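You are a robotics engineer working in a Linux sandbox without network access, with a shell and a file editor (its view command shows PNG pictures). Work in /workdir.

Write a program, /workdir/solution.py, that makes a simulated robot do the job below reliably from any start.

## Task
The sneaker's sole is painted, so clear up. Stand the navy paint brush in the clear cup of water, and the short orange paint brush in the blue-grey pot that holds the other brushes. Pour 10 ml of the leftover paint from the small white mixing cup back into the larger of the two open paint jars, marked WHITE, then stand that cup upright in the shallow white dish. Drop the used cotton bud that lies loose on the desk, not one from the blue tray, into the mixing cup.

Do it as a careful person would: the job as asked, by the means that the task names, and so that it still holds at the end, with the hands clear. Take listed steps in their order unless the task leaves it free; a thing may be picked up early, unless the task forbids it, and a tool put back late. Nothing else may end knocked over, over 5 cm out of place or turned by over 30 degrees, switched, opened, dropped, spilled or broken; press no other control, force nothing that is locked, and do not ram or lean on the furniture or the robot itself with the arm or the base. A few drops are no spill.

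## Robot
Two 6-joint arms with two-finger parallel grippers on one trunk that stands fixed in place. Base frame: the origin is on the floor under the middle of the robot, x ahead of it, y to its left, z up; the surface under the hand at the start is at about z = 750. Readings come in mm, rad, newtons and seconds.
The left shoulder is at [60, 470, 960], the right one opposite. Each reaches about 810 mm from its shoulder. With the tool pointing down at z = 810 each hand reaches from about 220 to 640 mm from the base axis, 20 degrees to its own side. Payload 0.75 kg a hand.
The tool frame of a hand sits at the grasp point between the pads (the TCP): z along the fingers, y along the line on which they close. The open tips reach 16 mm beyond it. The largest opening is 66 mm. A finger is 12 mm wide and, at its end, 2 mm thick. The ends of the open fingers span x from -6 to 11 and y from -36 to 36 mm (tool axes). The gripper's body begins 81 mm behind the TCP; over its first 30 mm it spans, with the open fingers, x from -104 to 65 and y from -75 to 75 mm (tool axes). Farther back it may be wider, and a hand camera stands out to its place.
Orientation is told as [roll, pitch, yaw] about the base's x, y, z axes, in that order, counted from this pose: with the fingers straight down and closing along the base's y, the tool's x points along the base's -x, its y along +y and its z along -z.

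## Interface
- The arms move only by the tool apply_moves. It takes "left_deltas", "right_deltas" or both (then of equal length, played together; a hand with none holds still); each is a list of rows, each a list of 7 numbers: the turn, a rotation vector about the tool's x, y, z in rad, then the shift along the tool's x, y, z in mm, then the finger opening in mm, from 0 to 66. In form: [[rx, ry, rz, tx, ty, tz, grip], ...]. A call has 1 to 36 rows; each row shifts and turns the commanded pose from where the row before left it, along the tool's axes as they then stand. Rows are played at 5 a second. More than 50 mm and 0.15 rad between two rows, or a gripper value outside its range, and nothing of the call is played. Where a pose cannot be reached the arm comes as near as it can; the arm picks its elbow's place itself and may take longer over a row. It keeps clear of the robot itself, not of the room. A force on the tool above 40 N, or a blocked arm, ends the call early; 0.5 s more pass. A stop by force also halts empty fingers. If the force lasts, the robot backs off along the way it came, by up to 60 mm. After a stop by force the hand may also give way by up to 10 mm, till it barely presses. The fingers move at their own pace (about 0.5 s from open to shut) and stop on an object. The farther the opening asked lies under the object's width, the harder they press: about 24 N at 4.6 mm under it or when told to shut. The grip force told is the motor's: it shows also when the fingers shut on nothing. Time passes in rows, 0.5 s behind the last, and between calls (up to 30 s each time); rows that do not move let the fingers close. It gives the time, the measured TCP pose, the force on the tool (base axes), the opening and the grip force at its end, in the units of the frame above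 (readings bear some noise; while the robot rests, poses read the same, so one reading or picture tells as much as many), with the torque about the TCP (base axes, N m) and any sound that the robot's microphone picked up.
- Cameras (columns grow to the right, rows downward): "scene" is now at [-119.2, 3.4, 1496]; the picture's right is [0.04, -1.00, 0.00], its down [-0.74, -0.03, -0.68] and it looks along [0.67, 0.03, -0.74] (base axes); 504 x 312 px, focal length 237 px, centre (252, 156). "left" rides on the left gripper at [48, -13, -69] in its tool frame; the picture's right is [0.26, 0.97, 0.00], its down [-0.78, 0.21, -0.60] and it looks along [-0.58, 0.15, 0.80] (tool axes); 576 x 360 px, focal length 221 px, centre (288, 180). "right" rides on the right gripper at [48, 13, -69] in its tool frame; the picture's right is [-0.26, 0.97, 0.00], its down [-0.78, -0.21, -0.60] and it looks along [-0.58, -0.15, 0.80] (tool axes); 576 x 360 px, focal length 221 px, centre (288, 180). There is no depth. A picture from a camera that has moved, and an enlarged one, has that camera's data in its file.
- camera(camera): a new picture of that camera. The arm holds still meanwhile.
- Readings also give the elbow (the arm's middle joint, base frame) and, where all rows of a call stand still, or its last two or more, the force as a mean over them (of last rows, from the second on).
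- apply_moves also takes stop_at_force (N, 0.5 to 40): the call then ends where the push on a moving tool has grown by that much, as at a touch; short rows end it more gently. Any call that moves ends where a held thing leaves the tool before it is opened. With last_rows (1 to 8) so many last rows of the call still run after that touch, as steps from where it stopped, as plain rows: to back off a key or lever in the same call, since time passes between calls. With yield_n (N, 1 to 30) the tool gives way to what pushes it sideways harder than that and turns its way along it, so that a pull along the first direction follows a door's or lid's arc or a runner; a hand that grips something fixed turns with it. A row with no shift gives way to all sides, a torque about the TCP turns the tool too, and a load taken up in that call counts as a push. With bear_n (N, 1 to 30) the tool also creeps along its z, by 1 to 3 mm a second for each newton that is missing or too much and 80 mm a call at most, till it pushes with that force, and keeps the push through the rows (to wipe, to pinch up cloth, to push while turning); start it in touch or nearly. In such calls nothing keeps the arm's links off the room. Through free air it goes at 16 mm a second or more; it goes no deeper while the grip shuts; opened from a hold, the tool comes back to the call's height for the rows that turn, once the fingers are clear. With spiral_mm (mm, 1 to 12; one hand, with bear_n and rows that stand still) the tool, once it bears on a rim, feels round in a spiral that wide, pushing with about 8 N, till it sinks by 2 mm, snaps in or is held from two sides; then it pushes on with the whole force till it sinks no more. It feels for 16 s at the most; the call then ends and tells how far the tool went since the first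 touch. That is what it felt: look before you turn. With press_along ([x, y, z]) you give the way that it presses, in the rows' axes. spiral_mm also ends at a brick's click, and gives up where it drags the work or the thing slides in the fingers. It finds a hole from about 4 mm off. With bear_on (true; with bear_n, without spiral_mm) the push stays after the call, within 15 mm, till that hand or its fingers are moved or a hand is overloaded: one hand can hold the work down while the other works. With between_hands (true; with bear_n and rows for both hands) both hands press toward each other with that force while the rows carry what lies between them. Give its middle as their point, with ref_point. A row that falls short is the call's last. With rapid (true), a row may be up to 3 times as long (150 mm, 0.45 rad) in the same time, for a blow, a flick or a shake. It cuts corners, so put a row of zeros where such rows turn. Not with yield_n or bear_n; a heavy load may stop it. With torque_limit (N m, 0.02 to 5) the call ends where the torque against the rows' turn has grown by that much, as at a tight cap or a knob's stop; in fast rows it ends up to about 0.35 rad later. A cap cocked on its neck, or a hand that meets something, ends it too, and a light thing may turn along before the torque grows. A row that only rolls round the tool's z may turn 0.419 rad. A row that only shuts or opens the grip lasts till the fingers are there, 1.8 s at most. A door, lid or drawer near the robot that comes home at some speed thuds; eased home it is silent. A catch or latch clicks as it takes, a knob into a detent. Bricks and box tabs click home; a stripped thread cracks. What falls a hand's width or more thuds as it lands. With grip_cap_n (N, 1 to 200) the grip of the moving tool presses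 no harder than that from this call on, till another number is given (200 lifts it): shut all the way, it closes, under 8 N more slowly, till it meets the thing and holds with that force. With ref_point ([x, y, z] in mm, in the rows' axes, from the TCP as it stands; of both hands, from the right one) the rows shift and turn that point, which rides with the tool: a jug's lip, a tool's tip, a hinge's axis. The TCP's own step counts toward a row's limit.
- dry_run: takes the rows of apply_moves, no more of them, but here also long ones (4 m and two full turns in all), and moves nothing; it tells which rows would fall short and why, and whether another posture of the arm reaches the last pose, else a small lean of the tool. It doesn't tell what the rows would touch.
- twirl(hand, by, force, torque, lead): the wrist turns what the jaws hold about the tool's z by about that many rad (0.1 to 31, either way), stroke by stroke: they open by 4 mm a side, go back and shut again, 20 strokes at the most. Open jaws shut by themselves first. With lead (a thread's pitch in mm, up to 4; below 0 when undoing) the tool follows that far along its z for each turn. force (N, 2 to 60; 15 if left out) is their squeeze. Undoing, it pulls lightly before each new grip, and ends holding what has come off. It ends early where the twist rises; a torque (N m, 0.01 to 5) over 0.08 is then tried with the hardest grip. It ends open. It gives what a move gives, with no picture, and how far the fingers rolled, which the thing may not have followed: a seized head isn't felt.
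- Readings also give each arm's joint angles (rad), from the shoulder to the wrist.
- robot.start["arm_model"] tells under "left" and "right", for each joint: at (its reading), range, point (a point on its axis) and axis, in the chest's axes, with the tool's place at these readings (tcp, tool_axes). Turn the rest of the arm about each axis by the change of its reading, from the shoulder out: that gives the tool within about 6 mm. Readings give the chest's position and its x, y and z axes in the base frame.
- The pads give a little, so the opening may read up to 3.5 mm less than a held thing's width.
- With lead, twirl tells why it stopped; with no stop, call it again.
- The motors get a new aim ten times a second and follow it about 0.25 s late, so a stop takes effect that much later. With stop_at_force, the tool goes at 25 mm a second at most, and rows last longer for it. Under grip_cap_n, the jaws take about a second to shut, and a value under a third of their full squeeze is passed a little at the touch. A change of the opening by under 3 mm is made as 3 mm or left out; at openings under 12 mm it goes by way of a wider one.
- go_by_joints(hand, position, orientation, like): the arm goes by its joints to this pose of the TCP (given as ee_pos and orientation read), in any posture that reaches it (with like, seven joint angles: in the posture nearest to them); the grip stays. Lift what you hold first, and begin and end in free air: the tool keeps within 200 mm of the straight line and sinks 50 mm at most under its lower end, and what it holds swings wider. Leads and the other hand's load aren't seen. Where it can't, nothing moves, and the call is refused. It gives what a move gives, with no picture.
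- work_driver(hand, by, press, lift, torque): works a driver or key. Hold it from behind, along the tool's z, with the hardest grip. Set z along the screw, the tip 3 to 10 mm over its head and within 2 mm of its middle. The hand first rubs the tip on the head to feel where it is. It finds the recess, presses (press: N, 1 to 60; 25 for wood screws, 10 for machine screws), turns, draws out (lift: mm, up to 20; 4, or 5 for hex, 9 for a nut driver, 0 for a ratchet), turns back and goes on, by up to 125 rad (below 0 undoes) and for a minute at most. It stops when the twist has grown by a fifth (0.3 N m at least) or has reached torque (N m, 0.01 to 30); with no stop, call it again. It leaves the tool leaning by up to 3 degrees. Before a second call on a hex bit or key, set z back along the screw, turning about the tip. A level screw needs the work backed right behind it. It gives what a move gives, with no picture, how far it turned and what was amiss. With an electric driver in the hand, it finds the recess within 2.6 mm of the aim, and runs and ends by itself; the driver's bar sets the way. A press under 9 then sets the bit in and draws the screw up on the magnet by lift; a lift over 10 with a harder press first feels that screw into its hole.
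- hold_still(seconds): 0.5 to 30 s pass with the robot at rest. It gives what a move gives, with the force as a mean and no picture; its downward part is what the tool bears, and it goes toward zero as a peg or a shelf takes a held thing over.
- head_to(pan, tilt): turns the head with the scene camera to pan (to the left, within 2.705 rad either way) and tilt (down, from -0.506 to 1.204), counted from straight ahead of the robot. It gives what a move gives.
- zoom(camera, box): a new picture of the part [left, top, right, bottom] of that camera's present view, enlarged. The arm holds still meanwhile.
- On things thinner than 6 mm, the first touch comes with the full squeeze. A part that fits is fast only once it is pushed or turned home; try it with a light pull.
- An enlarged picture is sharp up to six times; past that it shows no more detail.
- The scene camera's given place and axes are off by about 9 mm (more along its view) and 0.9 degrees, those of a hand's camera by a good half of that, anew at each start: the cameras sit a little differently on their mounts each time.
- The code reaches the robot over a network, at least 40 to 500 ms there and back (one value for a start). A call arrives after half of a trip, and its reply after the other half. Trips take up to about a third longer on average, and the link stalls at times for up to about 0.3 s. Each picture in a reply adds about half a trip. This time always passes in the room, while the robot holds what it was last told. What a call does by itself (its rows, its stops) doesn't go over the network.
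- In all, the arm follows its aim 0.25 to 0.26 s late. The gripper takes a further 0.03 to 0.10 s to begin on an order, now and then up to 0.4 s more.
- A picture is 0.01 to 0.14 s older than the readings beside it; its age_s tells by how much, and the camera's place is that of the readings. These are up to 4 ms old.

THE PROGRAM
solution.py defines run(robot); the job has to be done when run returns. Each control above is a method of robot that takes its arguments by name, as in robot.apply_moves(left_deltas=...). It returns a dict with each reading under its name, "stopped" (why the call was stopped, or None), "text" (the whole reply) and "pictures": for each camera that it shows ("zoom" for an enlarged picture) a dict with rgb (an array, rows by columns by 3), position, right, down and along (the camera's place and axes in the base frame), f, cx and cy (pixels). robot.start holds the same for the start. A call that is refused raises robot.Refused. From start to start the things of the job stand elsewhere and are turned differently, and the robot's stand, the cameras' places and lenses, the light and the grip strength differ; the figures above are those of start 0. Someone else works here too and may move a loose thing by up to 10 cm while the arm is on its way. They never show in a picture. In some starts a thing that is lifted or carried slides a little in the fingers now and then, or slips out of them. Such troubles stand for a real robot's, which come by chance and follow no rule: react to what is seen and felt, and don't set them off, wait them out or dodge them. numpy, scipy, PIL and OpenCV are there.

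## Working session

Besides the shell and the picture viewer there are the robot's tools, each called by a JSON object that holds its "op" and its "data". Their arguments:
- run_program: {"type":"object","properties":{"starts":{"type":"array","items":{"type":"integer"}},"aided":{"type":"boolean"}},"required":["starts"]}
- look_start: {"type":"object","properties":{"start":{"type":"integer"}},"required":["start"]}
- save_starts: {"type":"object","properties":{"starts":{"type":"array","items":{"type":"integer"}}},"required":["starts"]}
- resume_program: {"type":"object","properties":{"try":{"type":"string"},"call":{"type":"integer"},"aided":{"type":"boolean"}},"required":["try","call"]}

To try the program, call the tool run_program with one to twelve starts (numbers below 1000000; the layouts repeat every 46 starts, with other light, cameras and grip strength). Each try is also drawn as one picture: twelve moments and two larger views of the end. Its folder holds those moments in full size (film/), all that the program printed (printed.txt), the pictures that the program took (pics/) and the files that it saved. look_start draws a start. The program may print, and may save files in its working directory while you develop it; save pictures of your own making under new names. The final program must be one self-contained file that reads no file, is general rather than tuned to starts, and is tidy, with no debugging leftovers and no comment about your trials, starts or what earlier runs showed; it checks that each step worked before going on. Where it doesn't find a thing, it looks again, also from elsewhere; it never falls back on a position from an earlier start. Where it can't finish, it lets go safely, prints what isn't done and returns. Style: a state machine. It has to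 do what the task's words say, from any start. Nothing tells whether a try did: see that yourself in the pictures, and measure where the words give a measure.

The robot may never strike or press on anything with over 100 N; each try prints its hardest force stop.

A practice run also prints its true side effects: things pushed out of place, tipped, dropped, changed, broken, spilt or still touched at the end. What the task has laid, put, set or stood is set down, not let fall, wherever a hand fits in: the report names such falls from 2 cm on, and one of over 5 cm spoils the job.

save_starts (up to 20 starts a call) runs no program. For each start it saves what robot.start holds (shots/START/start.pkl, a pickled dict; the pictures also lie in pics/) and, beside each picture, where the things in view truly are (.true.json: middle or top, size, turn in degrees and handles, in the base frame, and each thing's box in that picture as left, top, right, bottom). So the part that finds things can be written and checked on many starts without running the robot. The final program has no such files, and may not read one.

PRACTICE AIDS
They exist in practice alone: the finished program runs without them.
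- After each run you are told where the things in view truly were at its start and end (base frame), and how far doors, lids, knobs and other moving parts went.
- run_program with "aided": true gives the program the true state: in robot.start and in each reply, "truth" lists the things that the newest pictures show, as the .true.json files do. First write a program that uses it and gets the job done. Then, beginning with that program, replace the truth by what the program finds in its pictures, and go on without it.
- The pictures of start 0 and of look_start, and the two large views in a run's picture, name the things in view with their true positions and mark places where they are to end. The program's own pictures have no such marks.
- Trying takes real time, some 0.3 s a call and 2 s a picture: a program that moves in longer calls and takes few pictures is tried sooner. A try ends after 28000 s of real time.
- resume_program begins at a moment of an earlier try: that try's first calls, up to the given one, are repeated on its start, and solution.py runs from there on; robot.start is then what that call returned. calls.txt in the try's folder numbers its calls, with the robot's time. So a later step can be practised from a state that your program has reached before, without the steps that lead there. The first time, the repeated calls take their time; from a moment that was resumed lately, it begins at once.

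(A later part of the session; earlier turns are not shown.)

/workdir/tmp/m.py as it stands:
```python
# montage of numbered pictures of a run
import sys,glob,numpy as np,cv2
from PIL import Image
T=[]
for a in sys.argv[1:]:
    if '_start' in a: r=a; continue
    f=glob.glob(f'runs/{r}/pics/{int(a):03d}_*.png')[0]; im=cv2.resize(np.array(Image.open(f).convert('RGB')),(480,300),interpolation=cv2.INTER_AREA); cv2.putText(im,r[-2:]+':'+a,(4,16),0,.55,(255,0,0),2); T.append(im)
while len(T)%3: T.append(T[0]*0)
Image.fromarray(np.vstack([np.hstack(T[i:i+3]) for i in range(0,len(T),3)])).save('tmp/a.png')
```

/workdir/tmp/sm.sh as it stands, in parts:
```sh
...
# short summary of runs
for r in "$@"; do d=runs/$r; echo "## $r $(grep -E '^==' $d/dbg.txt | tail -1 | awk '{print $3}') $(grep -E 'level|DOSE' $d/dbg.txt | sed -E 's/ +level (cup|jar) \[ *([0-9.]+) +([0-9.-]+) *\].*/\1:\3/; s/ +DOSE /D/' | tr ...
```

```bash
cd /workdir && cat src/e_rig.py
```

```text
# ---------------------------------------------------------------------------- seeing and moving among the things

PARKED = {hand: frame(tool_axes(0), [300, 470 * side, 1050]) for hand, side in SIDE.items()}
NO_LOAD = np.zeros((0, 4))
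PLATFORM_EDGE, PLATFORM_TOP = 182.0, 832.0   # of the slab that the arms stand on; it overhangs the desk
PLATFORM = np.array([[PLATFORM_EDGE - 1e5, 0, 1e5, 0, PLATFORM_TOP],   # as a huge cylinder, and the arms' feet on it
                     *([x, y, 100, 0, z] for x, y, z in map(shoulder, SIDE))])


def hand_balls(hand, opening):
    """Balls (x, y, z, radius) that cover a gripper in its tool frame; the first four are the fingers' ends."""
    half, side = opening / 2, SIDE[hand]
    fingers = [(2, way * (half + y), z, r) for y, z, r in ((1, 11, 6), (3, 0, 8), (7, -17, 13), (12, -40, 19),
                                                           (14, -65, 22)) for way in (1, -1)]
    rail = [(x, y, -92, 15) for x in (-12, 12) for y in (-61, -41, 41, 61)]
    case = [(0, 15, -103, 30), (0, -15, -103, 30), (50, -13 * side, -75, 15), (38, -13 * side, -100, 20),
            (-86, 0, -116, 34), (-50, 0, -118, 27), (0, 0, -135, 42), (0, 0, -170, 38)]
    return np.array(fingers + rail + case, float)


def rod(start, end, radius):
    """A row of balls."""
    points = np.linspace(start, end, int(np.linalg.norm(np.subtract(end, start)) / 14) + 2)
    return np.column_stack([points, np.full(len(points), radius)])


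ANY_BRUSHES = np.vstack([rod(30 * way + 100 * UP, 72 * way + 170 * UP, 12) for way in heading(COMPASS[::2])])


def body(thing, pose):
    """Balls that cover a stick or the mixing cup."""
    if isinstance(thing, Stick):
        return rod(*place(pose, thing.axis([-thing.length / 2, thing.length / 2])), 4)
    return rod(*place(pose, [22 * UP, 30 * UP]), thing.girth)


def hull(thing):
    """Corners of a convex body round a thing, in its own frame."""
    if isinstance(thing, Stick):
        ends = thing.axis([-thing.length / 2, thing.length / 2])
        return np.vstack([ends + [0, way * thing.thick / 2, 0] for way in (1, -1)])
    return np.vstack([thing.girth * heading(COMPASS) + thing.height * UP, 0.8 * thing.girth * heading(COMPASS)])


def clutter_columns(view):
    """Upright cylinders (x, y, radius, foot, top) wherever the picture allows for something that stands."""
    tint = cv2.GaussianBlur(view.log, (0, 0), 1.5) - view.desk_colour(WORK_AREA)
    cloth = tint[..., 2] - tint[..., 1] > 0.35
    solid = ((np.ptp(tint, axis=2) > 0.3) | (tint.max(2) < -0.85)) & ~cloth
    solid = cv2.morphologyEx(solid.astype(np.uint8), cv2.MORPH_CLOSE, np.ones((3, 3)))
    solid = cv2.morphologyEx(solid, cv2.MORPH_OPEN, cv2.getStructuringElement(cv2.MORPH_ELLIPSE, (15, 15)))
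    heights = np.arange(8, 110, 10)
    grids = [Grid([492, 0], DESK + height, (253, 640), 12) for height in heights]
    filled = np.array([view.flatten(solid, grid)[0] > 0 for grid in grids])
    counts = np.maximum(np.cumprod(filled, 0).sum(0), (np.cumprod(filled[2:], 0).sum(0) + 2) * filled[2] * filled[3])
    rows, columns = np.nonzero(counts)
    return np.column_stack([grids[0].point(rows, columns)[:, :2], np.full((len(rows), 2), [8, DESK]),
                            DESK + heights[counts[rows, columns] - 1] + 2])


def unseen_columns():
    """The same over the back of the desk, where white things would go unnoticed, and taller beyond the picture."""
    x, y = combinations(np.arange(200.0, 881, 40), np.arange(-840, 841, 40))
    beyond = (x > 780) | (np.abs(y) > 670)
    columns = np.column_stack([x, y, np.full((len(x), 2), [28, DESK]), DESK + np.where(beyond, 240, 105)])
    return columns[beyond | (x > 520)]


class Rig:
    """The robot, with what it knows of its own errors and of the desk."""

    def __init__(self, robot):
        self.robot = robot
        self.arms = {hand: Arm(robot, hand) for hand in SIDE}
        self.survey = Survey()
        self.clutter, self.unseen = np.zeros((0, 5)), unseen_columns()
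        self.standing = {POT: ANY_BRUSHES}   # vessel: balls round what stands in it, from its foot
        self.held = {}                       # hand: a thing and its pose in the tool frame
        self.shunned = []                    # tool poses at which something went wrong
        self.wide = None

    # -------- where things are

    def tool(self, hand):
        return forward(hand, self.arms[hand].q + self.survey.offsets(hand))

    def joints(self, hand, pose):
        """The readings at which the tool truly has this pose."""
        return inverse(hand, pose) - self.survey.offsets(hand)

    def load(self, hand):
        return body(*self.held[hand]) if hand in self.held else NO_LOAD

    def holds_cup(self, hand):
        return hand in self.held and self.held[hand][0] is CUP

    def obstacles(self, ignore=()):
        """Upright cylinders round everything on the desk."""
        parts = [PLATFORM, self.clutter, self.unseen]
        for thing in self.survey.marks:
            if thing in ignore:
                continue
            spot = self.survey.spot(thing)
            if isinstance(thing, Round):
                parts.append([[*spot[:2], thing.girth, DESK, DESK + thing.height]])
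                balls = self.standing.get(thing, NO_LOAD) + np.r_[spot, 0]
            else:
                balls = body(thing, lying_at(self.survey.state(thing)))
            parts.append(np.column_stack([balls[:, [0, 1, 3]], balls[:, 2] - balls[:, 3], balls[:, 2] + balls[:, 3]]))
        return np.vstack(parts)

    def balls(self, hand, q, opening):
        """Balls round the hand and the forearm at these readings."""
        tool, _, points = chain(hand, q + self.survey.offsets(hand))
        own = hand_balls(hand, opening)
        forearm = np.column_stack([np.linspace(points[3], points[2], 5), np.full(5, 42)])
        return tool, np.vstack([np.column_stack([place(tool, own[:, :3]), own[:, 3]]), forearm])

    def clearance(self, hand, q, obstacles, opening=None, load=NO_LOAD):
        """Least distance of the arm and its load from the obstacles and, but for the fingers, from the desk."""
        tool, balls = self.balls(hand, q, self.arms[hand].grip if opening is None else opening)
        above_desk = (balls[10:, 2] - balls[10:, 3]).min() - DESK
        balls = np.vstack([balls, np.column_stack([place(tool, load[:, :3]), load[:, 3]])])
        return min(above_desk, distance_to(balls, obstacles))

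    def crowding(self, hand, path, obstacles, opening, load=NO_LOAD):
        """A cost for how near the arm comes to the obstacles; infinite if too near."""
        least = np.inf
        for q in path:
            least = min(least, self.clearance(hand, q, obstacles, opening, load))
            if least < 3:
                return np.inf
        return 5 * max(0, 1 - least / 28) ** 2

    def easiest(self, hand, costs, poses, surcharge):
        """Cost and index of the best of some options, each a row of tool poses; (inf, None) if none will do.

        To an option's own cost come those for nearing the joints' ends or a shunned pose, for a
        stretched elbow, at which friction reads as a large force, and `surcharge(index, joints)`.
        """
        paths = self.joints(hand, poses)
        room = joint_room(paths).min(1)
        costs = costs + 2 * np.clip(1 - room / 0.35, 0, 1) ** 2 + 20 * np.clip(0.95 - paths[..., 2].min(1), 0, 1) ** 2
        for pose in self.shunned:
            apart = np.linalg.norm(poses[..., :3, :] - pose[:3], axis=-2) @ [1.5, 1.5, 1.5, 1 / 100]
            costs += 5 * np.clip(1 - apart.min(1) / 2, 0, 1)
        costs[(room < 0.02) | (np.abs(np.diff(paths, axis=1)).max((1, 2), initial=0) > 1.5)] = np.inf
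        best, patience = (np.inf, None), 200
        for index in np.argsort(costs):
            if costs[index] >= best[0] or patience == 0:
                break
            total = costs[index] + surcharge(index, paths[index])
            patience -= best[1] is not None
            if total < best[0]:
                best = (total, index)
        return best

    # -------- moving

    def straight(self, hand, start, end):
        distance, angle = gap(start, end)
        shares = np.linspace(0, 1, int(max(distance / 15, angle / 0.08)) + 2)
        return [self.joints(hand, pose) for pose in between(start, end, shares)]

    def leg(self, hand, start, end, level):
        """The joint path between two poses: straight for the tool if that is kept `level` or does not turn."""
        if level or gap(start, end)[1] < 0.01:
            return np.array(self.straight(hand, start, end))
        first, last = self.joints(hand, start), self.joints(hand, end)
        return np.linspace(first, last, int(np.abs(last - first).max() / 0.07) + 2)

    def raised(self, hand, pose, height):
        """The pose lifted to that height, and drawn toward the shoulder as far as the reach demands."""
        inward = unit((shoulder(hand) - pose[:3, 3]) * [1, 1, 0])
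        for back in range(0, 240, 15):
            lifted = shifted(pose, UP * max(height - pose[2, 3], 0) + inward * back)
            if self.joints(hand, lifted)[2] > JOINT_LOW[2]:
                return lifted
        return pose

    def detours(self, start, goal, level):
        """A spread of poses round the way from start to goal; `level` ones are only turned about the vertical."""
        chance = np.random.default_rng(len(self.shunned))
        for pose in between(start, goal, chance.random(150)):
            turn = chance.normal(size=3) * (1.5 * UP if level else 0.5)
            yield frame(rot(turn) @ pose[:3, :3], pose[:3, 3] + 70 * (chance.normal(size=3) + UP))

    def route(self, hand, goal, level=False):
        """A short joint path to the goal that keeps well clear of everything, by A* over a few stops."""
        start, obstacles, load = self.tool(hand), self.obstacles(), self.load(hand)

        def room(q):
            tool = forward(hand, q + self.survey.offsets(hand))
            lowest = min([place(tool, TIP * [0, 0, 1])[2], *(place(tool, load[:, :3])[:, 2] - load[:, 3])])
            return min(self.clearance(hand, q, obstacles, load=load), lowest - DESK), tool[:3, 3]

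        ends = [room(self.joints(hand, pose)) for pose in (start, goal)]
        least = min(0.0, *(joint_room(self.joints(hand, pose)) for pose in (start, goal))) - 0.05

        def toll(path):
            """What a path costs for being tight; near a tight end it may be as tight as that end."""
            if joint_room(path).min() < least or np.abs(np.diff(path, axis=0)).max() > 0.45:
                return np.inf
            worst = 0.0
            for free, spot in map(room, path):
                wanted = min(30, *(there - 3 + 0.15 * np.linalg.norm(spot - end) for there, end in ends))
                worst = max(worst, (wanted - free) / max(wanted, 12))
                if worst > 0.7:
                    return np.inf
            return 8 * worst

        stops = [start, goal] + [self.raised(hand, pose, height) for pose in (start, goal)
                                 for height in (850, 900, 960, 1030, 1120) if height > pose[2, 3] + 15]
        stops += itertools.islice((pose for pose in self.detours(start, goal, level) if joint_room(
            self.joints(hand, pose)) > 0.05 and room(self.joints(hand, pose))[0] > 30), 40)
        joints = self.joints(hand, np.array(stops))
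        apart = np.linalg.norm(joints[:, None] - joints, axis=2) + 0.15
        queue, ways = [(0.0, 0.0, 0, 0, True)], {}
        while queue and 1 not in ways:
            estimate, cost, stop, before, checked = heapq.heappop(queue)
            if stop in ways or cost == np.inf:
                continue
            path = self.leg(hand, stops[before], stops[stop], level)
            if checked:
                ways[stop] = [*ways.get(before, []), *path]
                for other in range(len(stops)):
                    further = cost + apart[stop, other]
                    heapq.heappush(queue, (further + apart[other, 1], further, other, stop, False))
            else:
                extra = toll(path)
                heapq.heappush(queue, (estimate + extra, cost + extra, stop, before, True))
        if 1 not in ways:
            self.shunned.append(goal)
            raise Trouble(f"no clear way for the {hand} arm")
        return ways[1]

    def travel(self, hand, goal, within=None):
        """Moves round what is in the way, with the other arm parked and a held cup kept upright."""
        self.park(next(other for other in SIDE if other != hand))
        self.drive(hand, goal, within)

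    def drive(self, hand, goal, within=None):
        arm, level = self.arms[hand], self.holds_cup(hand)
        path = self.route(hand, goal, level)
        arm.follow(paced(hand, path, 16 if level else 32))
        if within:
            arm.settle(path[-1], within)

    def slide(self, hand, goal, step=12, within=None):
        """Moves in a straight line."""
        arm, path = self.arms[hand], self.straight(hand, self.tool(hand), goal)
        arm.follow(paced(hand, path, step))
        if within:
            arm.settle(path[-1], within)

    def is_parked(self, hand):
        return gap(self.arms[hand].pose, PARKED[hand])[0] < 60

    def park(self, hand):
        if self.is_parked(hand):
            return
        goal = forward(hand, inverse(hand, PARKED[hand]) + self.survey.offsets(hand))
        if self.holds_cup(hand):
            self.drive(hand, frame(self.held[hand][1][:3, :3].T, goal[:3, 3]))
        else:
            self.drive(hand, goal)
            self.arms[hand].go_afresh(PARKED[hand])

    # -------- looking

    def enlarged(self, camera, view, points, most=6.0):
        """A new picture of the part of `view` that holds these points."""
        pixels, size = view.project(points)[0], np.array(view.rgb.shape[1::-1], float)
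        half = size / 2 * np.clip((np.ptp(pixels, axis=0) / size).max(), 1 / most, 1)
        middle = np.clip((pixels.min(0) + pixels.max(0)) / 2, half, size - half)
        box = np.round(np.r_[middle - half, middle + half], 1).tolist()
        return View(self.robot.zoom(camera=camera, box=box)["pictures"]["zoom"])

    def head_view(self, area, height=60):
        """The head's picture of an area up to that height, pieced together from enlarged ones."""
        wide = self.wide
        pixels, size = wide.project(area.corners(height))[0], np.array(wide.rgb.shape[1::-1])
        low, high = np.maximum(pixels.min(0), 0), np.minimum(pixels.max(0), size)
        tile = size / np.clip(round(900 / wide.f), 3, 5)
        counts = np.ceil((high - low) / tile - 0.1).clip(1).astype(int)
        origin = np.clip((low + high - counts * tile) / 2, 0, np.maximum(size - counts * tile, 0)).round()
        tiles = [[self.robot.zoom(camera="scene", box=np.r_[origin + tile * [i, j], origin + tile * [i + 1, j + 1]]
                                  .round(1).tolist())["pictures"]["zoom"] for i in range(counts[0])]
                 for j in range(counts[1])]
        view = View({**tiles[0][0], "rgb": np.vstack([np.hstack([tile["rgb"] for tile in row]) for row in tiles])})
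        shot = self.survey.new_shot("head", view.pose)
        view.pose = self.survey.camera(shot)[0]
        view.hide(np.column_stack(combinations((0, PLATFORM_EDGE), (-600, 600), PLATFORM_TOP)), 0)
        for hand, arm in self.arms.items():
            for *middle, radius in self.balls(hand, arm.q, arm.grip)[1]:
                pixel, depth = view.project(middle)
                centre = pixel.clip(-2e4, 2e4).astype(int).tolist()
                cv2.circle(view.clear, centre, int(view.f * (radius + 7) / depth), 0, -1)
        return shot, view

    def hiding(self, hand, q, points):
        """The share of these points that the arm hides from the head."""
        balls, eye = self.balls(hand, q, 0)[1], self.wide.pose[:3, 3]
        passing = np.linalg.norm(np.cross(unit(points - eye)[:, None], balls[:, :3] - eye), axis=2)
        return (passing < balls[:, 3] + 7).any(1).mean()

    def picture(self, hand):
        """The arm's readings at rest and the picture of its camera."""
        self.arms[hand].rest()
        return self.arms[hand].q, View(self.robot.camera(camera=hand)["pictures"][hand])

    def mask_fingers(self, hand, view, opening):
        own = view.posed(self.survey.mount(hand))
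        for side in (1, -1):
            own.hide(finger_corners(opening, side), 1.5)

    def mask_hand(self, hand, view):
        """Masks the fingers and what they hold."""
        self.mask_fingers(hand, view, self.arms[hand].width)
        if hand in self.held:
            thing, hold = self.held[hand]
            view.posed(self.survey.mount(hand)).hide(place(hold, hull(thing)), 2)

    def mask_things(self, view):
        """Masks the opaque vessels and what stands in them, whose edges can pass for a stick."""
        for thing in self.survey.marks:
            if isinstance(thing, Round) and thing is not GLASS:
                corners = np.vstack([hull(thing), self.standing.get(thing, NO_LOAD)[:, :3]])
                view.hide(self.survey.spot(thing) + corners, 4)
        return view

    def look(self, hand, target=None, detail=None, most=3.0):
        """Looks with a hand's camera, also closer at the points `detail`; a `target` in view has to show clearly."""
        q, view = self.picture(hand)
        shot = self.survey.new_shot(hand, q)
        view.pose = self.survey.camera(shot)[0]
        views = [view] if detail is None else [view, self.enlarged(hand, view, detail, most)]
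        for view in views:
            self.mask_hand(hand, view)
        seen = self.survey.absorb(shot, views, self.survey.landmarks(), 7.0, target)
        if target and seen[target].missing:
            raise Missing(target)
        return views

    def close_up(self, hand, vessel, most=3.0):
        """Looks at a vessel; gives the whole picture and an enlarged one."""
        return self.look(hand, vessel, self.survey.spot(vessel) + hull(vessel) * [1.3, 1.3, 1.1], most)

    def viewpoint(self, hand, spot, turn, tilt, distance):
        """A free pose from which the camera has this spot just above the fingertips, as near as can be
        to the one asked for; `turn` counts from the arm's own direction."""
        turns, tilts, extras = combinations(np.arange(-120, 121, 15) * DEG, np.arange(-30, 46, 5) * DEG,
                                            range(0, 200, 15))
        sight = unit(np.array([-0.28, 0.075 * SIDE[hand], 1.0]))
        poses = frame(tool_axes(bearing(spot - shoulder(hand)) + turns, tilts), spot,
                      camera_mount(hand)[:3, 3] + np.outer(distance + extras, sight))
        obstacles, load = self.obstacles(), self.load(hand)
        costs = np.abs(turns - turn) + 2 * np.abs(tilts - tilt) + extras / 60
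        index = self.easiest(hand, costs, poses[:, None],
                             lambda _, path: 4 * self.crowding(hand, path, obstacles, OPEN, load))[1]
        if index is None:
            raise Trouble(f"the {hand} arm has no view of {spot.round()}")
        return poses[index]

    def calibrate(self, hand, spot):
        """Finds an arm's errors from pictures of the things round this spot."""
        pictures = []
        for views in (((0, 0, 300), (70, -15, 290), (0, -30, 280), (-70, -10, 290)), ((35, 10, 360), (-35, -20, 360))):
            for turn, tilt, distance in views:
                self.travel(hand, self.viewpoint(hand, spot, turn * DEG, tilt * DEG, distance))
                pictures.append(self.picture(hand))
            self.survey.take_tips(hand, [view for _, view in pictures])
            self.survey.solve()
            for _, view in pictures:
                self.mask_fingers(hand, view, OPEN)
            for first in range(len(pictures)):
                trial, matches = self.survey.fork(), []
                for count, (q, view) in enumerate(pictures[first:] + pictures[:first]):
                    shot = trial.new_shot(hand, q)
                    view.pose = trial.camera(shot)[0]
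                    trial.align(shot, view, (9, 4, 2.5)[min(count, 2)] * DEG)
                    matches += [seen.clear for seen in trial.absorb(shot, [view], trial.landmarks()).values()
                                if seen.shown > 0.5]
                if sum(matches) >= max(9, 0.7 * len(matches)):
                    self.survey = trial
                    return
        raise Trouble(f"the {hand} camera's pictures do not fit the head's")


def outside(cylinders, middle, radius):
    """The cylinders that stand farther than this from a point."""
    return cylinders[np.linalg.norm(cylinders[:, :2] - middle[:2], axis=1) > radius]


def distance_to(balls, cylinders):
    """The least distance between balls and upright cylinders, 50 at the most; below zero where they overlap."""
    low, high = (balls[:, :2] - balls[:, 3:]).min(0) - 50, (balls[:, :2] + balls[:, 3:]).max(0) + 50
    middles, radii = cylinders[:, :2], cylinders[:, 2:3]
    near = cylinders[((middles + radii > low) & (middles - radii < high)).all(1)]
    if not len(near):
        return 50.0
    x, y, z, radius = balls.T[:, :, None]
    aside = np.hypot(x - near[:, 0], y - near[:, 1]) - near[:, 2]
    above = np.maximum(z - near[:, 4], near[:, 3] - z)
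    apart = np.hypot(np.maximum(aside, 0), np.maximum(above, 0)) + np.minimum(np.maximum(aside, above), 0)
    return min(50.0, (apart - radius).min())
```

{"op": "run_program", "data": {"starts": [324,325,326,327,328,329,330,331,332,333]}}

```text
start 324: the program ran to its end; ended at 565 s after 334 calls; force stops 0; side effects: none; picture: runs/058_start324/film.png
truly, at the start (base frame, mm): navy paint brush middle [303.0, -379.0, 753.0], turned -15.0 degrees; rinsing cup middle [457.0, -94.0, 793.0], turned 133.0 degrees; short orange paint brush middle [324.0, -217.0, 753.0], turned -22.0 degrees; brush pot middle [505.0, -275.0, 800.0], turned 180.0 degrees; mixing cup middle [335.0, 107.0, 773.0], turned 68.0 degrees; white paint jar middle [318.0, 179.0, 771.0], turned -171.0 degrees; white paint dish middle [328.0, 353.0, 764.0], turned -180.0 degrees; cotton bud middle [561.0, 17.0, 752.0], turned -10.0 degrees; red paint brush middle [485.0, -282.0, 838.0], turned 179.0 degrees; yellow paint brush middle [484.0, -269.0, 837.0], turned -178.0 degrees; yellow jar cap middle [484.0, 296.0, 789.0], turned -90.0 degrees; wax dauber middle [492.0, -192.0, 785.0], turned 180.0 degrees; folded cleaning cloth middle [555.0, 160.0, 753.0], its own corners [[617.0, 230.0, 751.0], [610.0, 230.0, 753.0], [611.0, 226.0, 754.0], [615.0, 223.0, 756.0]], 27% lying open; yellow paint jar middle [484.0, 296.0, 771.0], turned -90.0 degrees; red jar cap middle [547.0, 316.0, 789.0], turned -90.0 degrees; black jar cap middle [486.0, 372.0, 789.0], turned -90.0 degrees
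truly, at the end (base frame, mm): navy paint brush middle [437.0, -70.0, 842.0], turned -51.0 degrees; rinsing cup middle [457.0, -94.0, 793.0], turned 133.0 degrees; short orange paint brush middle [521.0, -269.0, 822.0], turned 76.0 degrees; brush pot middle [505.0, -275.0, 800.0], turned 180.0 degrees; mixing cup middle [327.0, 350.0, 780.0], turned 53.0 degrees; white paint jar middle [318.0, 179.0, 771.0], turned -171.0 degrees; white paint dish middle [328.0, 353.0, 764.0], turned -180.0 degrees; cotton bud middle [319.0, 363.0, 796.0], turned -60.0 degrees; black jar cap middle [486.0, 372.0, 789.0], turned -90.0 degrees; yellow paint brush middle [484.0, -269.0, 837.0], turned -178.0 degrees; black paint jar middle [486.0, 372.0, 771.0], turned -90.0 degrees; yellow jar cap middle [484.0, 296.0, 789.0], turned -90.0 degrees; sponge middle [520.0, 580.0, 766.0]; yellow paint jar middle [484.0, 296.0, 771.0], turned -90.0 degrees; red jar cap middle [547.0, 316.0, 789.0], turned -90.0 degrees; kitchen scale tare button middle [504.0, -655.0, 769.0], slid to -0.0 (shut 0.0, open 2.0)
truly, parts that move: kitchen scale tare button slides from 0 (shut) to 2 (open) mm: -0 at the start, -0 to -0 on the way, -0 at the end; middle desk drawer slides from 0 (shut) to 220 (open) mm: 0 at the start, 0 to 0 on the way, 0 at the end; right desk drawer slides from 0 (shut) to 220 (open) mm: 0 at the start, 0 to 0 on the way, 0 at the end
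by its level the jar has got 9.4 ml

start 325: the program ran to its end; ended at 430 s after 312 calls; force stops 0; side effects: none; picture: runs/058_start325/film.png
truly, at the start (base frame, mm): navy paint brush middle [281.0, -258.0, 753.0], turned -51.0 degrees; rinsing cup middle [500.0, -85.0, 793.0], turned -92.0 degrees; short orange paint brush middle [260.0, -68.0, 753.0], turned 58.0 degrees; brush pot middle [505.0, -275.0, 800.0], turned 180.0 degrees; mixing cup middle [355.0, 145.0, 773.0], turned -161.0 degrees; white paint jar middle [402.0, 233.0, 771.0], turned -129.0 degrees; white paint dish middle [255.0, 275.0, 764.0], turned 121.0 degrees; cotton bud middle [565.0, 29.0, 752.0], turned 105.0 degrees; wax dauber middle [492.0, -192.0, 785.0], turned 180.0 degrees; yellow jar cap middle [484.0, 296.0, 789.0], turned -90.0 degrees; yellow paint jar middle [484.0, 296.0, 771.0], turned -90.0 degrees; folded cleaning cloth middle [555.0, 160.0, 753.0], its own corners [[617.0, 230.0, 751.0], [610.0, 230.0, 753.0], [611.0, 226.0, 754.0], [615.0, 223.0, 756.0]], 27% lying open; black jar cap middle [486.0, 372.0, 789.0], turned -90.0 degrees; red jar cap middle [547.0, 316.0, 789.0], turned -90.0 degrees; black paint jar middle [486.0, 372.0, 771.0], turned -90.0 degrees; red paint jar middle [547.0, 316.0, 771.0], turned -90.0 degrees
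truly, at the end (base frame, mm): rinsing cup middle [500.0, -85.0, 793.0], turned -92.0 degrees; short orange paint brush middle [522.0, -272.0, 822.0], turned 69.0 degrees; brush pot middle [505.0, -275.0, 800.0], turned 180.0 degrees; mixing cup middle [322.0, 214.0, 780.0], turned -175.0 degrees; white paint jar middle [402.0, 233.0, 771.0], turned -129.0 degrees; white paint dish middle [324.0, 215.0, 764.0], turned 116.0 degrees; cotton bud middle [312.0, 230.0, 799.0], turned 120.0 degrees; black jar cap middle [486.0, 372.0, 789.0], turned -90.0 degrees; black paint jar middle [486.0, 372.0, 771.0], turned -90.0 degrees; yellow jar cap middle [484.0, 296.0, 789.0], turned -90.0 degrees; sponge middle [520.0, 580.0, 766.0]; yellow paint jar middle [484.0, 296.0, 771.0], turned -90.0 degrees; kitchen scale tare button middle [504.0, -655.0, 769.0], slid to -0.0 (shut 0.0, open 2.0); red jar cap middle [547.0, 316.0, 789.0], turned -90.0 degrees; small spray bottle middle [530.0, 720.0, 862.0], turned -150.0 degrees; red paint jar middle [547.0, 316.0, 771.0], turned -90.0 degrees
truly, parts that move: kitchen scale tare button slides from 0 (shut) to 2 (open) mm: -0 at the start, -0 to -0 on the way, -0 at the end; middle desk drawer slides from 0 (shut) to 220 (open) mm: 0 at the start, 0 to 0 on the way, 0 at the end; right desk drawer slides from 0 (shut) to 220 (open) mm: 0 at the start, 0 to 0 on the way, 0 at the end
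by its level the jar has got 9.5 ml

start 326: the program ran to its end; ended at 453 s after 310 calls; force stops 0; side effects: none; picture: runs/058_start326/film.png
truly, at the start (base frame, mm): navy paint brush middle [294.0, -228.0, 753.0], turned -91.0 degrees; rinsing cup middle [477.0, -119.0, 793.0], turned -154.0 degrees; short orange paint brush middle [259.0, -158.0, 753.0], turned -92.0 degrees; brush pot middle [505.0, -325.0, 800.0], turned 180.0 degrees; mixing cup middle [405.0, -4.0, 773.0], turned -150.0 degrees; white paint jar middle [440.0, 96.0, 771.0], turned 178.0 degrees; white paint dish middle [371.0, 257.0, 764.0], turned 143.0 degrees; cotton bud middle [573.0, -67.0, 752.0], turned 132.0 degrees; wax dauber middle [492.0, -242.0, 785.0], turned 180.0 degrees; open wax tin middle [590.0, -295.0, 760.0], turned 180.0 degrees; yellow jar cap middle [484.0, 246.0, 789.0], turned -90.0 degrees; yellow paint jar middle [484.0, 246.0, 771.0], turned -90.0 degrees; grey insole middle [682.0, -177.0, 752.0], turned 3.0 degrees; folded cleaning cloth middle [555.0, 110.0, 753.0], its own corners [[617.0, 180.0, 751.0], [610.0, 180.0, 753.0], [611.0, 176.0, 754.0], [615.0, 173.0, 756.0]], 27% lying open; black jar cap middle [486.0, 322.0, 789.0], turned -90.0 degrees; brown sneaker middle [629.0, -435.0, 801.0], turned -176.0 degrees
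truly, at the end (base frame, mm): navy paint brush middle [447.0, -132.0, 844.0], turned 23.0 degrees; rinsing cup middle [477.0, -119.0, 793.0], turned -154.0 degrees; short orange paint brush middle [522.0, -324.0, 822.0], turned 59.0 degrees; brush pot middle [505.0, -325.0, 800.0], turned 180.0 degrees; mixing cup middle [366.0, 178.0, 780.0], turned 120.0 degrees; white paint jar middle [440.0, 96.0, 771.0], turned 178.0 degrees; white paint dish middle [367.0, 177.0, 764.0], turned 142.0 degrees; cotton bud middle [364.0, 196.0, 797.0], turned 86.0 degrees; black jar cap middle [486.0, 322.0, 789.0], turned -90.0 degrees; sponge middle [520.0, 530.0, 766.0]; small spray bottle middle [530.0, 670.0, 862.0], turned -150.0 degrees; black paint jar middle [486.0, 322.0, 771.0], turned -90.0 degrees; yellow jar cap middle [484.0, 246.0, 789.0], turned -90.0 degrees; wax dauber middle [492.0, -242.0, 785.0], turned 180.0 degrees; yellow paint jar middle [484.0, 246.0, 771.0], turned -90.0 degrees; red jar cap middle [547.0, 266.0, 789.0], turned -90.0 degrees
truly, parts that move: small spray bottle trigger turns from 0 (shut) to 20 (open) degrees: -0 at the start, -0 to -0 on the way, -0 at the end; right desk drawer slides from 0 (shut) to 220 (open) mm: 0 at the start, 0 to 0 on the way, 0 at the end
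by its level the jar has got 9.3 ml

start 327: the program ran to its end; ended at 521 s after 308 calls; force stops 0; side effects: none; picture: runs/058_start327/film.png
truly, at the start (base frame, mm): navy paint brush middle [371.0, -282.0, 753.0], turned -1.0 degrees; rinsing cup middle [488.0, -12.0, 793.0], turned 92.0 degrees; short orange paint brush middle [372.0, -69.0, 753.0], turned 85.0 degrees; brush pot middle [505.0, -225.0, 800.0], turned 180.0 degrees; mixing cup middle [252.0, 189.0, 773.0], turned -177.0 degrees; white paint jar middle [454.0, 267.0, 771.0], turned -124.0 degrees; white paint dish middle [360.0, 398.0, 764.0], turned 71.0 degrees; cotton bud middle [466.0, 126.0, 752.0], turned -107.0 degrees; red paint brush middle [485.0, -232.0, 838.0], turned 179.0 degrees; yellow paint brush middle [484.0, -219.0, 837.0], turned -178.0 degrees; wax dauber middle [492.0, -142.0, 785.0], turned 180.0 degrees; yellow jar cap middle [484.0, 346.0, 789.0], turned -90.0 degrees; yellow paint jar middle [484.0, 346.0, 771.0], turned -90.0 degrees; black jar cap middle [486.0, 422.0, 789.0], turned -90.0 degrees; red jar cap middle [547.0, 366.0, 789.0], turned -90.0 degrees
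truly, at the end (base frame, mm): navy paint brush middle [519.0, -8.0, 842.0], turned -176.0 degrees; rinsing cup middle [488.0, -12.0, 793.0], turned 92.0 degrees; short orange paint brush middle [522.0, -225.0, 822.0], turned 58.0 degrees; brush pot middle [505.0, -225.0, 800.0], turned 180.0 degrees; mixing cup middle [361.0, 396.0, 780.0], turned 19.0 degrees; white paint jar middle [454.0, 267.0, 771.0], turned -124.0 degrees; white paint dish middle [360.0, 398.0, 764.0], turned 71.0 degrees; cotton bud middle [364.0, 379.0, 797.0], turned 103.0 degrees; black jar cap middle [486.0, 422.0, 789.0], turned -90.0 degrees; yellow jar cap middle [484.0, 346.0, 789.0], turned -90.0 degrees; black paint jar middle [486.0, 422.0, 771.0], turned -90.0 degrees; yellow paint jar middle [484.0, 346.0, 771.0], turned -90.0 degrees; kitchen scale tare button middle [504.0, -605.0, 769.0], slid to -0.0 (shut 0.0, open 2.0); red jar cap middle [547.0, 366.0, 789.0], turned -90.0 degrees; red paint jar middle [547.0, 366.0, 771.0], turned -90.0 degrees; sponge middle [520.0, 630.0, 766.0]
truly, parts that move: kitchen scale tare button slides from 0 (shut) to 2 (open) mm: -0 at the start, -0 to -0 on the way, -0 at the end; middle desk drawer slides from 0 (shut) to 220 (open) mm: 0 at the start, 0 to 0 on the way, 0 at the end
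by its level the jar has got 9.8 ml

start 328: the program ran to its end; ended at 660 s after 363 calls; force stops 0; side effects: none; picture: runs/058_start328/film.png
truly, at the start (base frame, mm): navy paint brush middle [297.0, -205.0, 753.0], turned 112.0 degrees; rinsing cup middle [496.0, -62.0, 793.0], turned 4.0 degrees; short orange paint brush middle [286.0, -47.0, 753.0], turned -161.0 degrees; brush pot middle [505.0, -275.0, 800.0], turned 180.0 degrees; mixing cup middle [426.0, 59.0, 773.0], turned 99.0 degrees; white paint jar middle [353.0, 127.0, 771.0], turned 134.0 degrees; white paint dish middle [237.0, 323.0, 764.0], turned 81.0 degrees; yellow jar cap middle [484.0, 296.0, 789.0], turned -90.0 degrees; yellow paint jar middle [484.0, 296.0, 771.0], turned -90.0 degrees; yellow paint brush middle [484.0, -269.0, 837.0], turned -178.0 degrees; black jar cap middle [486.0, 372.0, 789.0], turned -90.0 degrees; red jar cap middle [547.0, 316.0, 789.0], turned -90.0 degrees; folded cleaning cloth middle [555.0, 160.0, 753.0], its own corners [[617.0, 230.0, 751.0], [610.0, 230.0, 753.0], [611.0, 226.0, 754.0], [615.0, 223.0, 756.0]], 27% lying open; wax dauber middle [492.0, -192.0, 785.0], turned 180.0 degrees; black paint jar middle [486.0, 372.0, 771.0], turned -90.0 degrees; red paint jar middle [547.0, 316.0, 771.0], turned -90.0 degrees
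truly, at the end (base frame, mm): navy paint brush middle [467.0, -76.0, 844.0], turned 26.0 degrees; rinsing cup middle [496.0, -62.0, 793.0], turned 4.0 degrees; brush pot middle [505.0, -275.0, 800.0], turned 180.0 degrees; mixing cup middle [238.0, 325.0, 780.0], turned -32.0 degrees; white paint jar middle [353.0, 127.0, 771.0], turned 134.0 degrees; white paint dish middle [237.0, 323.0, 764.0], turned 81.0 degrees; cotton bud middle [227.0, 337.0, 797.0], turned -46.0 degrees; black jar cap middle [486.0, 372.0, 789.0], turned -90.0 degrees; black paint jar middle [486.0, 372.0, 771.0], turned -90.0 degrees; yellow jar cap middle [484.0, 296.0, 789.0], turned -90.0 degrees; sponge middle [520.0, 580.0, 766.0]; yellow paint jar middle [484.0, 296.0, 771.0], turned -90.0 degrees; red jar cap middle [547.0, 316.0, 789.0], turned -90.0 degrees; small spray bottle middle [530.0, 720.0, 862.0], turned -150.0 degrees; red paint jar middle [547.0, 316.0, 771.0], turned -90.0 degrees; kitchen scale middle [590.0, -600.0, 759.0], turned -90.0 degrees
truly, parts that move: kitchen scale tare button slides from 0 (shut) to 2 (open) mm: -0 at the start, -0 to -0 on the way, -0 at the end; middle desk drawer slides from 0 (shut) to 220 (open) mm: 0 at the start, 0 to 0 on the way, 0 at the end; left desk drawer slides from 0 (shut) to 220 (open) mm: 0 at the start, 0 to 0 on the way, 0 at the end
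by its level the jar has got 10.2 ml

start 329: the program ran to its end; ended at 583 s after 330 calls; force stops 0; side effects: none; picture: runs/058_start329/film.png
truly, at the start (base frame, mm): navy paint brush middle [269.0, -318.0, 753.0], turned -39.0 degrees; rinsing cup middle [452.0, -55.0, 793.0], turned 169.0 degrees; short orange paint brush middle [233.0, -121.0, 753.0], turned 94.0 degrees; brush pot middle [455.0, -275.0, 800.0], turned 180.0 degrees; mixing cup middle [356.0, -63.0, 773.0], turned -168.0 degrees; white paint jar middle [268.0, 81.0, 771.0], turned 139.0 degrees; white paint dish middle [341.0, 289.0, 764.0], turned 126.0 degrees; cotton bud middle [408.0, 58.0, 752.0], turned 131.0 degrees; red paint brush middle [435.0, -282.0, 838.0], turned 179.0 degrees; yellow paint brush middle [434.0, -269.0, 837.0], turned -178.0 degrees; wax dauber middle [442.0, -192.0, 785.0], turned 180.0 degrees; open wax tin middle [540.0, -245.0, 760.0], turned 180.0 degrees; yellow jar cap middle [434.0, 296.0, 789.0], turned -90.0 degrees; folded cleaning cloth middle [505.0, 160.0, 753.0], its own corners [[567.0, 230.0, 751.0], [560.0, 230.0, 753.0], [561.0, 226.0, 754.0], [565.0, 223.0, 756.0]], 27% lying open; yellow paint jar middle [434.0, 296.0, 771.0], turned -90.0 degrees; brown sneaker middle [579.0, -385.0, 801.0], turned -176.0 degrees
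truly, at the end (base frame, mm): navy paint brush middle [483.0, -52.0, 843.0], turned -179.0 degrees; rinsing cup middle [452.0, -55.0, 793.0], turned 169.0 degrees; short orange paint brush middle [471.0, -271.0, 822.0], turned 69.0 degrees; brush pot middle [455.0, -275.0, 800.0], turned 180.0 degrees; mixing cup middle [339.0, 289.0, 780.0], turned 119.0 degrees; white paint jar middle [268.0, 81.0, 771.0], turned 139.0 degrees; white paint dish middle [341.0, 289.0, 764.0], turned 126.0 degrees; cotton bud middle [334.0, 306.0, 798.0], turned 105.0 degrees; black jar cap middle [436.0, 372.0, 789.0], turned -90.0 degrees; black paint jar middle [436.0, 372.0, 771.0], turned -90.0 degrees; yellow jar cap middle [434.0, 296.0, 789.0], turned -90.0 degrees; sponge middle [470.0, 580.0, 766.0]; yellow paint jar middle [434.0, 296.0, 771.0], turned -90.0 degrees; red jar cap middle [497.0, 316.0, 789.0], turned -90.0 degrees; small spray bottle middle [480.0, 720.0, 862.0], turned -150.0 degrees; red paint jar middle [497.0, 316.0, 771.0], turned -90.0 degrees
truly, parts that move: kitchen scale tare button slides from 0 (shut) to 2 (open) mm: -0 at the start, -0 to -0 on the way, -0 at the end
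trouble: the right hand does not meet the desk
by its level the jar has got 10.0 ml

start 330: the program ran to its end; ended at 553 s after 375 calls; force stops 0; side effects: none; picture: runs/058_start330/film.png
truly, at the start (base frame, mm): navy paint brush middle [278.0, -353.0, 753.0], turned -140.0 degrees; rinsing cup middle [456.0, -113.0, 793.0], turned 125.0 degrees; short orange paint brush middle [231.0, -196.0, 753.0], turned 109.0 degrees; brush pot middle [505.0, -325.0, 800.0], turned 180.0 degrees; mixing cup middle [242.0, -55.0, 773.0], turned 101.0 degrees; white paint jar middle [352.0, 152.0, 771.0], turned 30.0 degrees; white paint dish middle [295.0, 342.0, 764.0], turned 121.0 degrees; cotton bud middle [548.0, -5.0, 752.0], turned -158.0 degrees; yellow jar cap middle [484.0, 246.0, 789.0], turned -90.0 degrees; folded cleaning cloth middle [555.0, 110.0, 753.0], its own corners [[617.0, 180.0, 751.0], [610.0, 181.0, 753.0], [611.0, 177.0, 754.0], [615.0, 173.0, 756.0]], 27% lying open; yellow paint jar middle [484.0, 246.0, 771.0], turned -90.0 degrees; yellow paint brush middle [484.0, -319.0, 837.0], turned -178.0 degrees; red jar cap middle [547.0, 266.0, 789.0], turned -90.0 degrees; black jar cap middle [486.0, 322.0, 789.0], turned -90.0 degrees; red paint jar middle [547.0, 266.0, 771.0], turned -90.0 degrees; wax dauber middle [492.0, -242.0, 785.0], turned -180.0 degrees
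truly, at the end (base frame, mm): navy paint brush middle [478.0, -135.0, 842.0], turned 135.0 degrees; rinsing cup middle [456.0, -113.0, 793.0], turned 125.0 degrees; short orange paint brush middle [522.0, -326.0, 822.0], turned -57.0 degrees; brush pot middle [505.0, -325.0, 800.0], turned 180.0 degrees; mixing cup middle [295.0, 343.0, 780.0], turned 144.0 degrees; white paint jar middle [352.0, 152.0, 771.0], turned 30.0 degrees; white paint dish middle [295.0, 342.0, 764.0], turned 121.0 degrees; cotton bud middle [285.0, 359.0, 799.0], turned 119.0 degrees; black jar cap middle [486.0, 322.0, 789.0], turned -90.0 degrees; sponge middle [520.0, 530.0, 766.0]; small spray bottle middle [530.0, 670.0, 862.0], turned -150.0 degrees; black paint jar middle [486.0, 322.0, 771.0], turned -90.0 degrees; yellow jar cap middle [484.0, 246.0, 789.0], turned -90.0 degrees; wax dauber middle [492.0, -242.0, 785.0], turned -180.0 degrees; yellow paint jar middle [484.0, 246.0, 771.0], turned -90.0 degrees; red jar cap middle [547.0, 266.0, 789.0], turned -90.0 degrees
truly, parts that move: left desk drawer slides from 0 (shut) to 220 (open) mm: 0 at the start, 0 to 0 on the way, 0 at the end; right desk drawer slides from 0 (shut) to 220 (open) mm: 0 at the start, 0 to 0 on the way, 0 at the end; middle desk drawer slides from 0 (shut) to 220 (open) mm: 0 at the start, 0 to 0 on the way, 0 at the end; small spray bottle trigger turns from 0 (shut) to 20 (open) degrees: -0 at the start, -0 to -0 on the way, -0 at the end
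by its level the jar has got 10.5 ml

start 331: the program ran to its end; ended at 594 s after 311 calls; force stops 0; side effects: none; picture: runs/058_start331/film.png
truly, at the start (base frame, mm): navy paint brush middle [282.0, -379.0, 753.0], turned 40.0 degrees; rinsing cup middle [446.0, -163.0, 793.0], turned 180.0 degrees; short orange paint brush middle [242.0, -5.0, 753.0], turned 0.0 degrees; brush pot middle [455.0, -325.0, 800.0], turned 180.0 degrees; mixing cup middle [250.0, -107.0, 773.0], turned 168.0 degrees; white paint jar middle [401.0, 167.0, 771.0], turned 108.0 degrees; white paint dish middle [241.0, 124.0, 764.0], turned 115.0 degrees; cotton bud middle [459.0, -72.0, 752.0], turned 145.0 degrees; red paint brush middle [434.0, -332.0, 838.0], turned 179.0 degrees; yellow paint brush middle [434.0, -319.0, 837.0], turned -178.0 degrees; folded cleaning cloth middle [505.0, 110.0, 753.0], its own corners [[567.0, 180.0, 751.0], [560.0, 180.0, 753.0], [561.0, 176.0, 754.0], [565.0, 173.0, 756.0]], 27% lying open; yellow jar cap middle [434.0, 246.0, 789.0], turned -90.0 degrees; yellow paint jar middle [434.0, 246.0, 771.0], turned -90.0 degrees; wax dauber middle [442.0, -242.0, 785.0], turned 180.0 degrees; red jar cap middle [497.0, 266.0, 789.0], turned -90.0 degrees; red paint jar middle [497.0, 266.0, 771.0], turned -90.0 degrees
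truly, at the end (base frame, mm): navy paint brush middle [463.0, -190.0, 842.0], turned 119.0 degrees; rinsing cup middle [446.0, -163.0, 793.0], turned 180.0 degrees; short orange paint brush middle [471.0, -322.0, 822.0], turned 63.0 degrees; brush pot middle [455.0, -325.0, 800.0], turned 180.0 degrees; mixing cup middle [240.0, 124.0, 780.0], turned 152.0 degrees; white paint jar middle [401.0, 167.0, 771.0], turned 108.0 degrees; white paint dish middle [241.0, 124.0, 764.0], turned 115.0 degrees; cotton bud middle [237.0, 133.0, 792.0], turned 88.0 degrees; red paint brush middle [434.0, -330.0, 837.0], turned 179.0 degrees; yellow paint brush middle [434.0, -319.0, 837.0], turned -178.0 degrees; black jar cap middle [436.0, 322.0, 789.0], turned -90.0 degrees; sponge middle [470.0, 530.0, 766.0]; small spray bottle middle [480.0, 670.0, 862.0], turned -150.0 degrees; black paint jar middle [436.0, 322.0, 771.0], turned -90.0 degrees; yellow jar cap middle [434.0, 246.0, 789.0], turned -90.0 degrees; wax dauber middle [442.0, -242.0, 785.0], turned 180.0 degrees
truly, parts that move: small spray bottle trigger turns from 0 (shut) to 20 (open) degrees: -0 at the start, -0 to -0 on the way, -0 at the end; kitchen scale tare button slides from 0 (shut) to 2 (open) mm: -0 at the start, -0 to -0 on the way, -0 at the end
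by its level the jar has got 10.3 ml

start 332: the program ran to its end; ended at 461 s after 306 calls; force stops 0; side effects: none; picture: runs/058_start332/film.png
truly, at the start (base frame, mm): navy paint brush middle [295.0, -434.0, 753.0], turned 87.0 degrees; rinsing cup middle [432.0, -173.0, 793.0], turned 81.0 degrees; short orange paint brush middle [308.0, -222.0, 753.0], turned -36.0 degrees; brush pot middle [455.0, -325.0, 800.0], turned 180.0 degrees; mixing cup middle [388.0, -78.0, 773.0], turned 93.0 degrees; white paint jar middle [360.0, 68.0, 771.0], turned 18.0 degrees; white paint dish middle [269.0, 165.0, 764.0], turned -112.0 degrees; cotton bud middle [519.0, -16.0, 752.0], turned 57.0 degrees; red paint brush middle [435.0, -332.0, 838.0], turned 179.0 degrees; yellow paint brush middle [434.0, -319.0, 837.0], turned -178.0 degrees; wax dauber middle [442.0, -242.0, 785.0], turned -180.0 degrees; yellow jar cap middle [434.0, 246.0, 789.0], turned -90.0 degrees; folded cleaning cloth middle [505.0, 110.0, 753.0], its own corners [[567.0, 180.0, 751.0], [560.0, 181.0, 753.0], [561.0, 177.0, 754.0], [565.0, 173.0, 756.0]], 27% lying open; yellow paint jar middle [434.0, 246.0, 771.0], turned -90.0 degrees; red jar cap middle [497.0, 266.0, 789.0], turned -90.0 degrees; open wax tin middle [540.0, -295.0, 760.0], turned 180.0 degrees
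truly, at the end (base frame, mm): navy paint brush middle [461.0, -186.0, 842.0], turned 153.0 degrees; rinsing cup middle [432.0, -173.0, 793.0], turned 81.0 degrees; short orange paint brush middle [472.0, -323.0, 822.0], turned 62.0 degrees; brush pot middle [455.0, -325.0, 800.0], turned 180.0 degrees; mixing cup middle [269.0, 167.0, 780.0], turned 20.0 degrees; white paint jar middle [360.0, 68.0, 771.0], turned 18.0 degrees; white paint dish middle [269.0, 165.0, 764.0], turned -112.0 degrees; cotton bud middle [274.0, 186.0, 800.0], turned -104.0 degrees; red paint brush middle [435.0, -331.0, 837.0], turned 179.0 degrees; yellow paint brush middle [434.0, -319.0, 837.0], turned -178.0 degrees; black jar cap middle [436.0, 322.0, 789.0], turned -90.0 degrees; sponge middle [470.0, 530.0, 766.0]; small spray bottle middle [480.0, 670.0, 862.0], turned -150.0 degrees; black paint jar middle [436.0, 322.0, 771.0], turned -90.0 degrees; yellow jar cap middle [434.0, 246.0, 789.0], turned -90.0 degrees; red jar cap middle [497.0, 266.0, 789.0], turned -90.0 degrees
truly, parts that move: small spray bottle trigger turns from 0 (shut) to 20 (open) degrees: -0 at the start, -0 to -0 on the way, -0 at the end
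by its level the jar has got 10.2 ml

start 333: the program ran to its end; ended at 559 s after 299 calls; force stops 0; side effects: none; picture: runs/058_start333/film.png
truly, at the start (base frame, mm): navy paint brush middle [337.0, -198.0, 753.0], turned 132.0 degrees; rinsing cup middle [588.0, 75.0, 793.0], turned 81.0 degrees; short orange paint brush middle [290.0, -33.0, 753.0], turned 113.0 degrees; brush pot middle [555.0, -175.0, 800.0], turned 180.0 degrees; mixing cup middle [428.0, 30.0, 773.0], turned -37.0 degrees; white paint jar middle [483.0, 273.0, 771.0], turned 73.0 degrees; white paint dish middle [387.0, 239.0, 764.0], turned 47.0 degrees; cotton bud middle [590.0, 165.0, 752.0], turned 17.0 degrees; red paint brush middle [535.0, -182.0, 838.0], turned 179.0 degrees; yellow paint brush middle [534.0, -169.0, 837.0], turned -178.0 degrees; wax dauber middle [542.0, -92.0, 785.0], turned 180.0 degrees; open wax tin middle [640.0, -145.0, 760.0], turned 180.0 degrees; yellow jar cap middle [534.0, 396.0, 789.0], turned -90.0 degrees
truly, at the end (base frame, mm): navy paint brush middle [597.0, 43.0, 844.0], turned 105.0 degrees; rinsing cup middle [588.0, 75.0, 793.0], turned 81.0 degrees; short orange paint brush middle [573.0, -174.0, 822.0], turned 60.0 degrees; brush pot middle [555.0, -175.0, 800.0], turned 180.0 degrees; mixing cup middle [387.0, 240.0, 780.0], turned -120.0 degrees; white paint jar middle [483.0, 273.0, 771.0], turned 73.0 degrees; white paint dish middle [387.0, 239.0, 764.0], turned 47.0 degrees; cotton bud middle [375.0, 244.0, 794.0], turned -10.0 degrees; black jar cap middle [536.0, 472.0, 789.0], turned -90.0 degrees; yellow jar cap middle [534.0, 396.0, 789.0], turned -90.0 degrees; black paint jar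 middle [536.0, 472.0, 771.0], turned -90.0 degrees; yellow paint jar middle [534.0, 396.0, 771.0], turned -90.0 degrees; kitchen scale tare button middle [554.0, -555.0, 769.0], slid to -0.0 (shut 0.0, open 2.0); red jar cap middle [597.0, 416.0, 789.0], turned -90.0 degrees; red paint jar middle [597.0, 416.0, 771.0], turned -90.0 degrees; right desk drawer middle [359.0, -385.0, 633.0], slid to 0.0 (shut 0.0, open 220.0)
truly, parts that move: right desk drawer slides from 0 (shut) to 220 (open) mm: 0 at the start, 0 to 0 on the way, 0 at the end; kitchen scale tare button slides from 0 (shut) to 2 (open) mm: -0 at the start, -0 to -0 on the way, -0 at the end; middle desk drawer slides from 0 (shut) to 220 (open) mm: 0 at the start, 0 to 0 on the way, 0 at the end
by its level the jar has got 9.6 ml
```

```bash
cd /workdir && ./py tmp/sheet2.py 058_start324 058_start325 058_start326 058_start327 058_start328 && cp tmp/a.png tmp/a1.png && ./py tmp/sheet2.py 058_start329 058_start330 058_start331 058_start332 058_start333 && cp tmp/a.png tmp/a2.png; grep -H -E "trouble|not done" runs/05[5-8]_*/printed.txt | sed 's#runs/##; s#/printed.txt##' | cut -c1-170; cat runs/05[5-8]_*/printed.txt | grep -o "got [0-9.]*" | sort -k2 -n | sed -n '1p;$p'; cmp solution.py old/clean_055.py && echo same; ./py tmp/m.py 056_start310 317 329 363 367 371 375
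```

```text
055_start292:trouble: the navy brush does not show where it was expected
055_start296:trouble: the right arm was stopped: stopped in row 9 (right hand): the held thing left the tool; the commanded pose is now the measured one
055_start296:trouble: the navy brush is not in the hand
055_start296:trouble: the navy brush does not show where it was expected
056_start306:trouble: the cotton bud is not in the hand
056_start309:trouble: the cotton bud cannot be taken where it was expected
056_start310:trouble: the right hand does not meet the desk
056_start310:trouble: the left arm was stopped: stopped in row 2 (left hand): the held thing left the tool; the commanded pose is now the measured one
057_start313:trouble: the cup of water does not show where it was
057_start314:trouble: the white dish does not show where it was expected
057_start318:trouble: the right arm fell short of a pose
057_start319:trouble: the navy brush does not show where it was expected
058_start329:trouble: the right hand does not meet the desk
got 9.3
got 11.4
same
```

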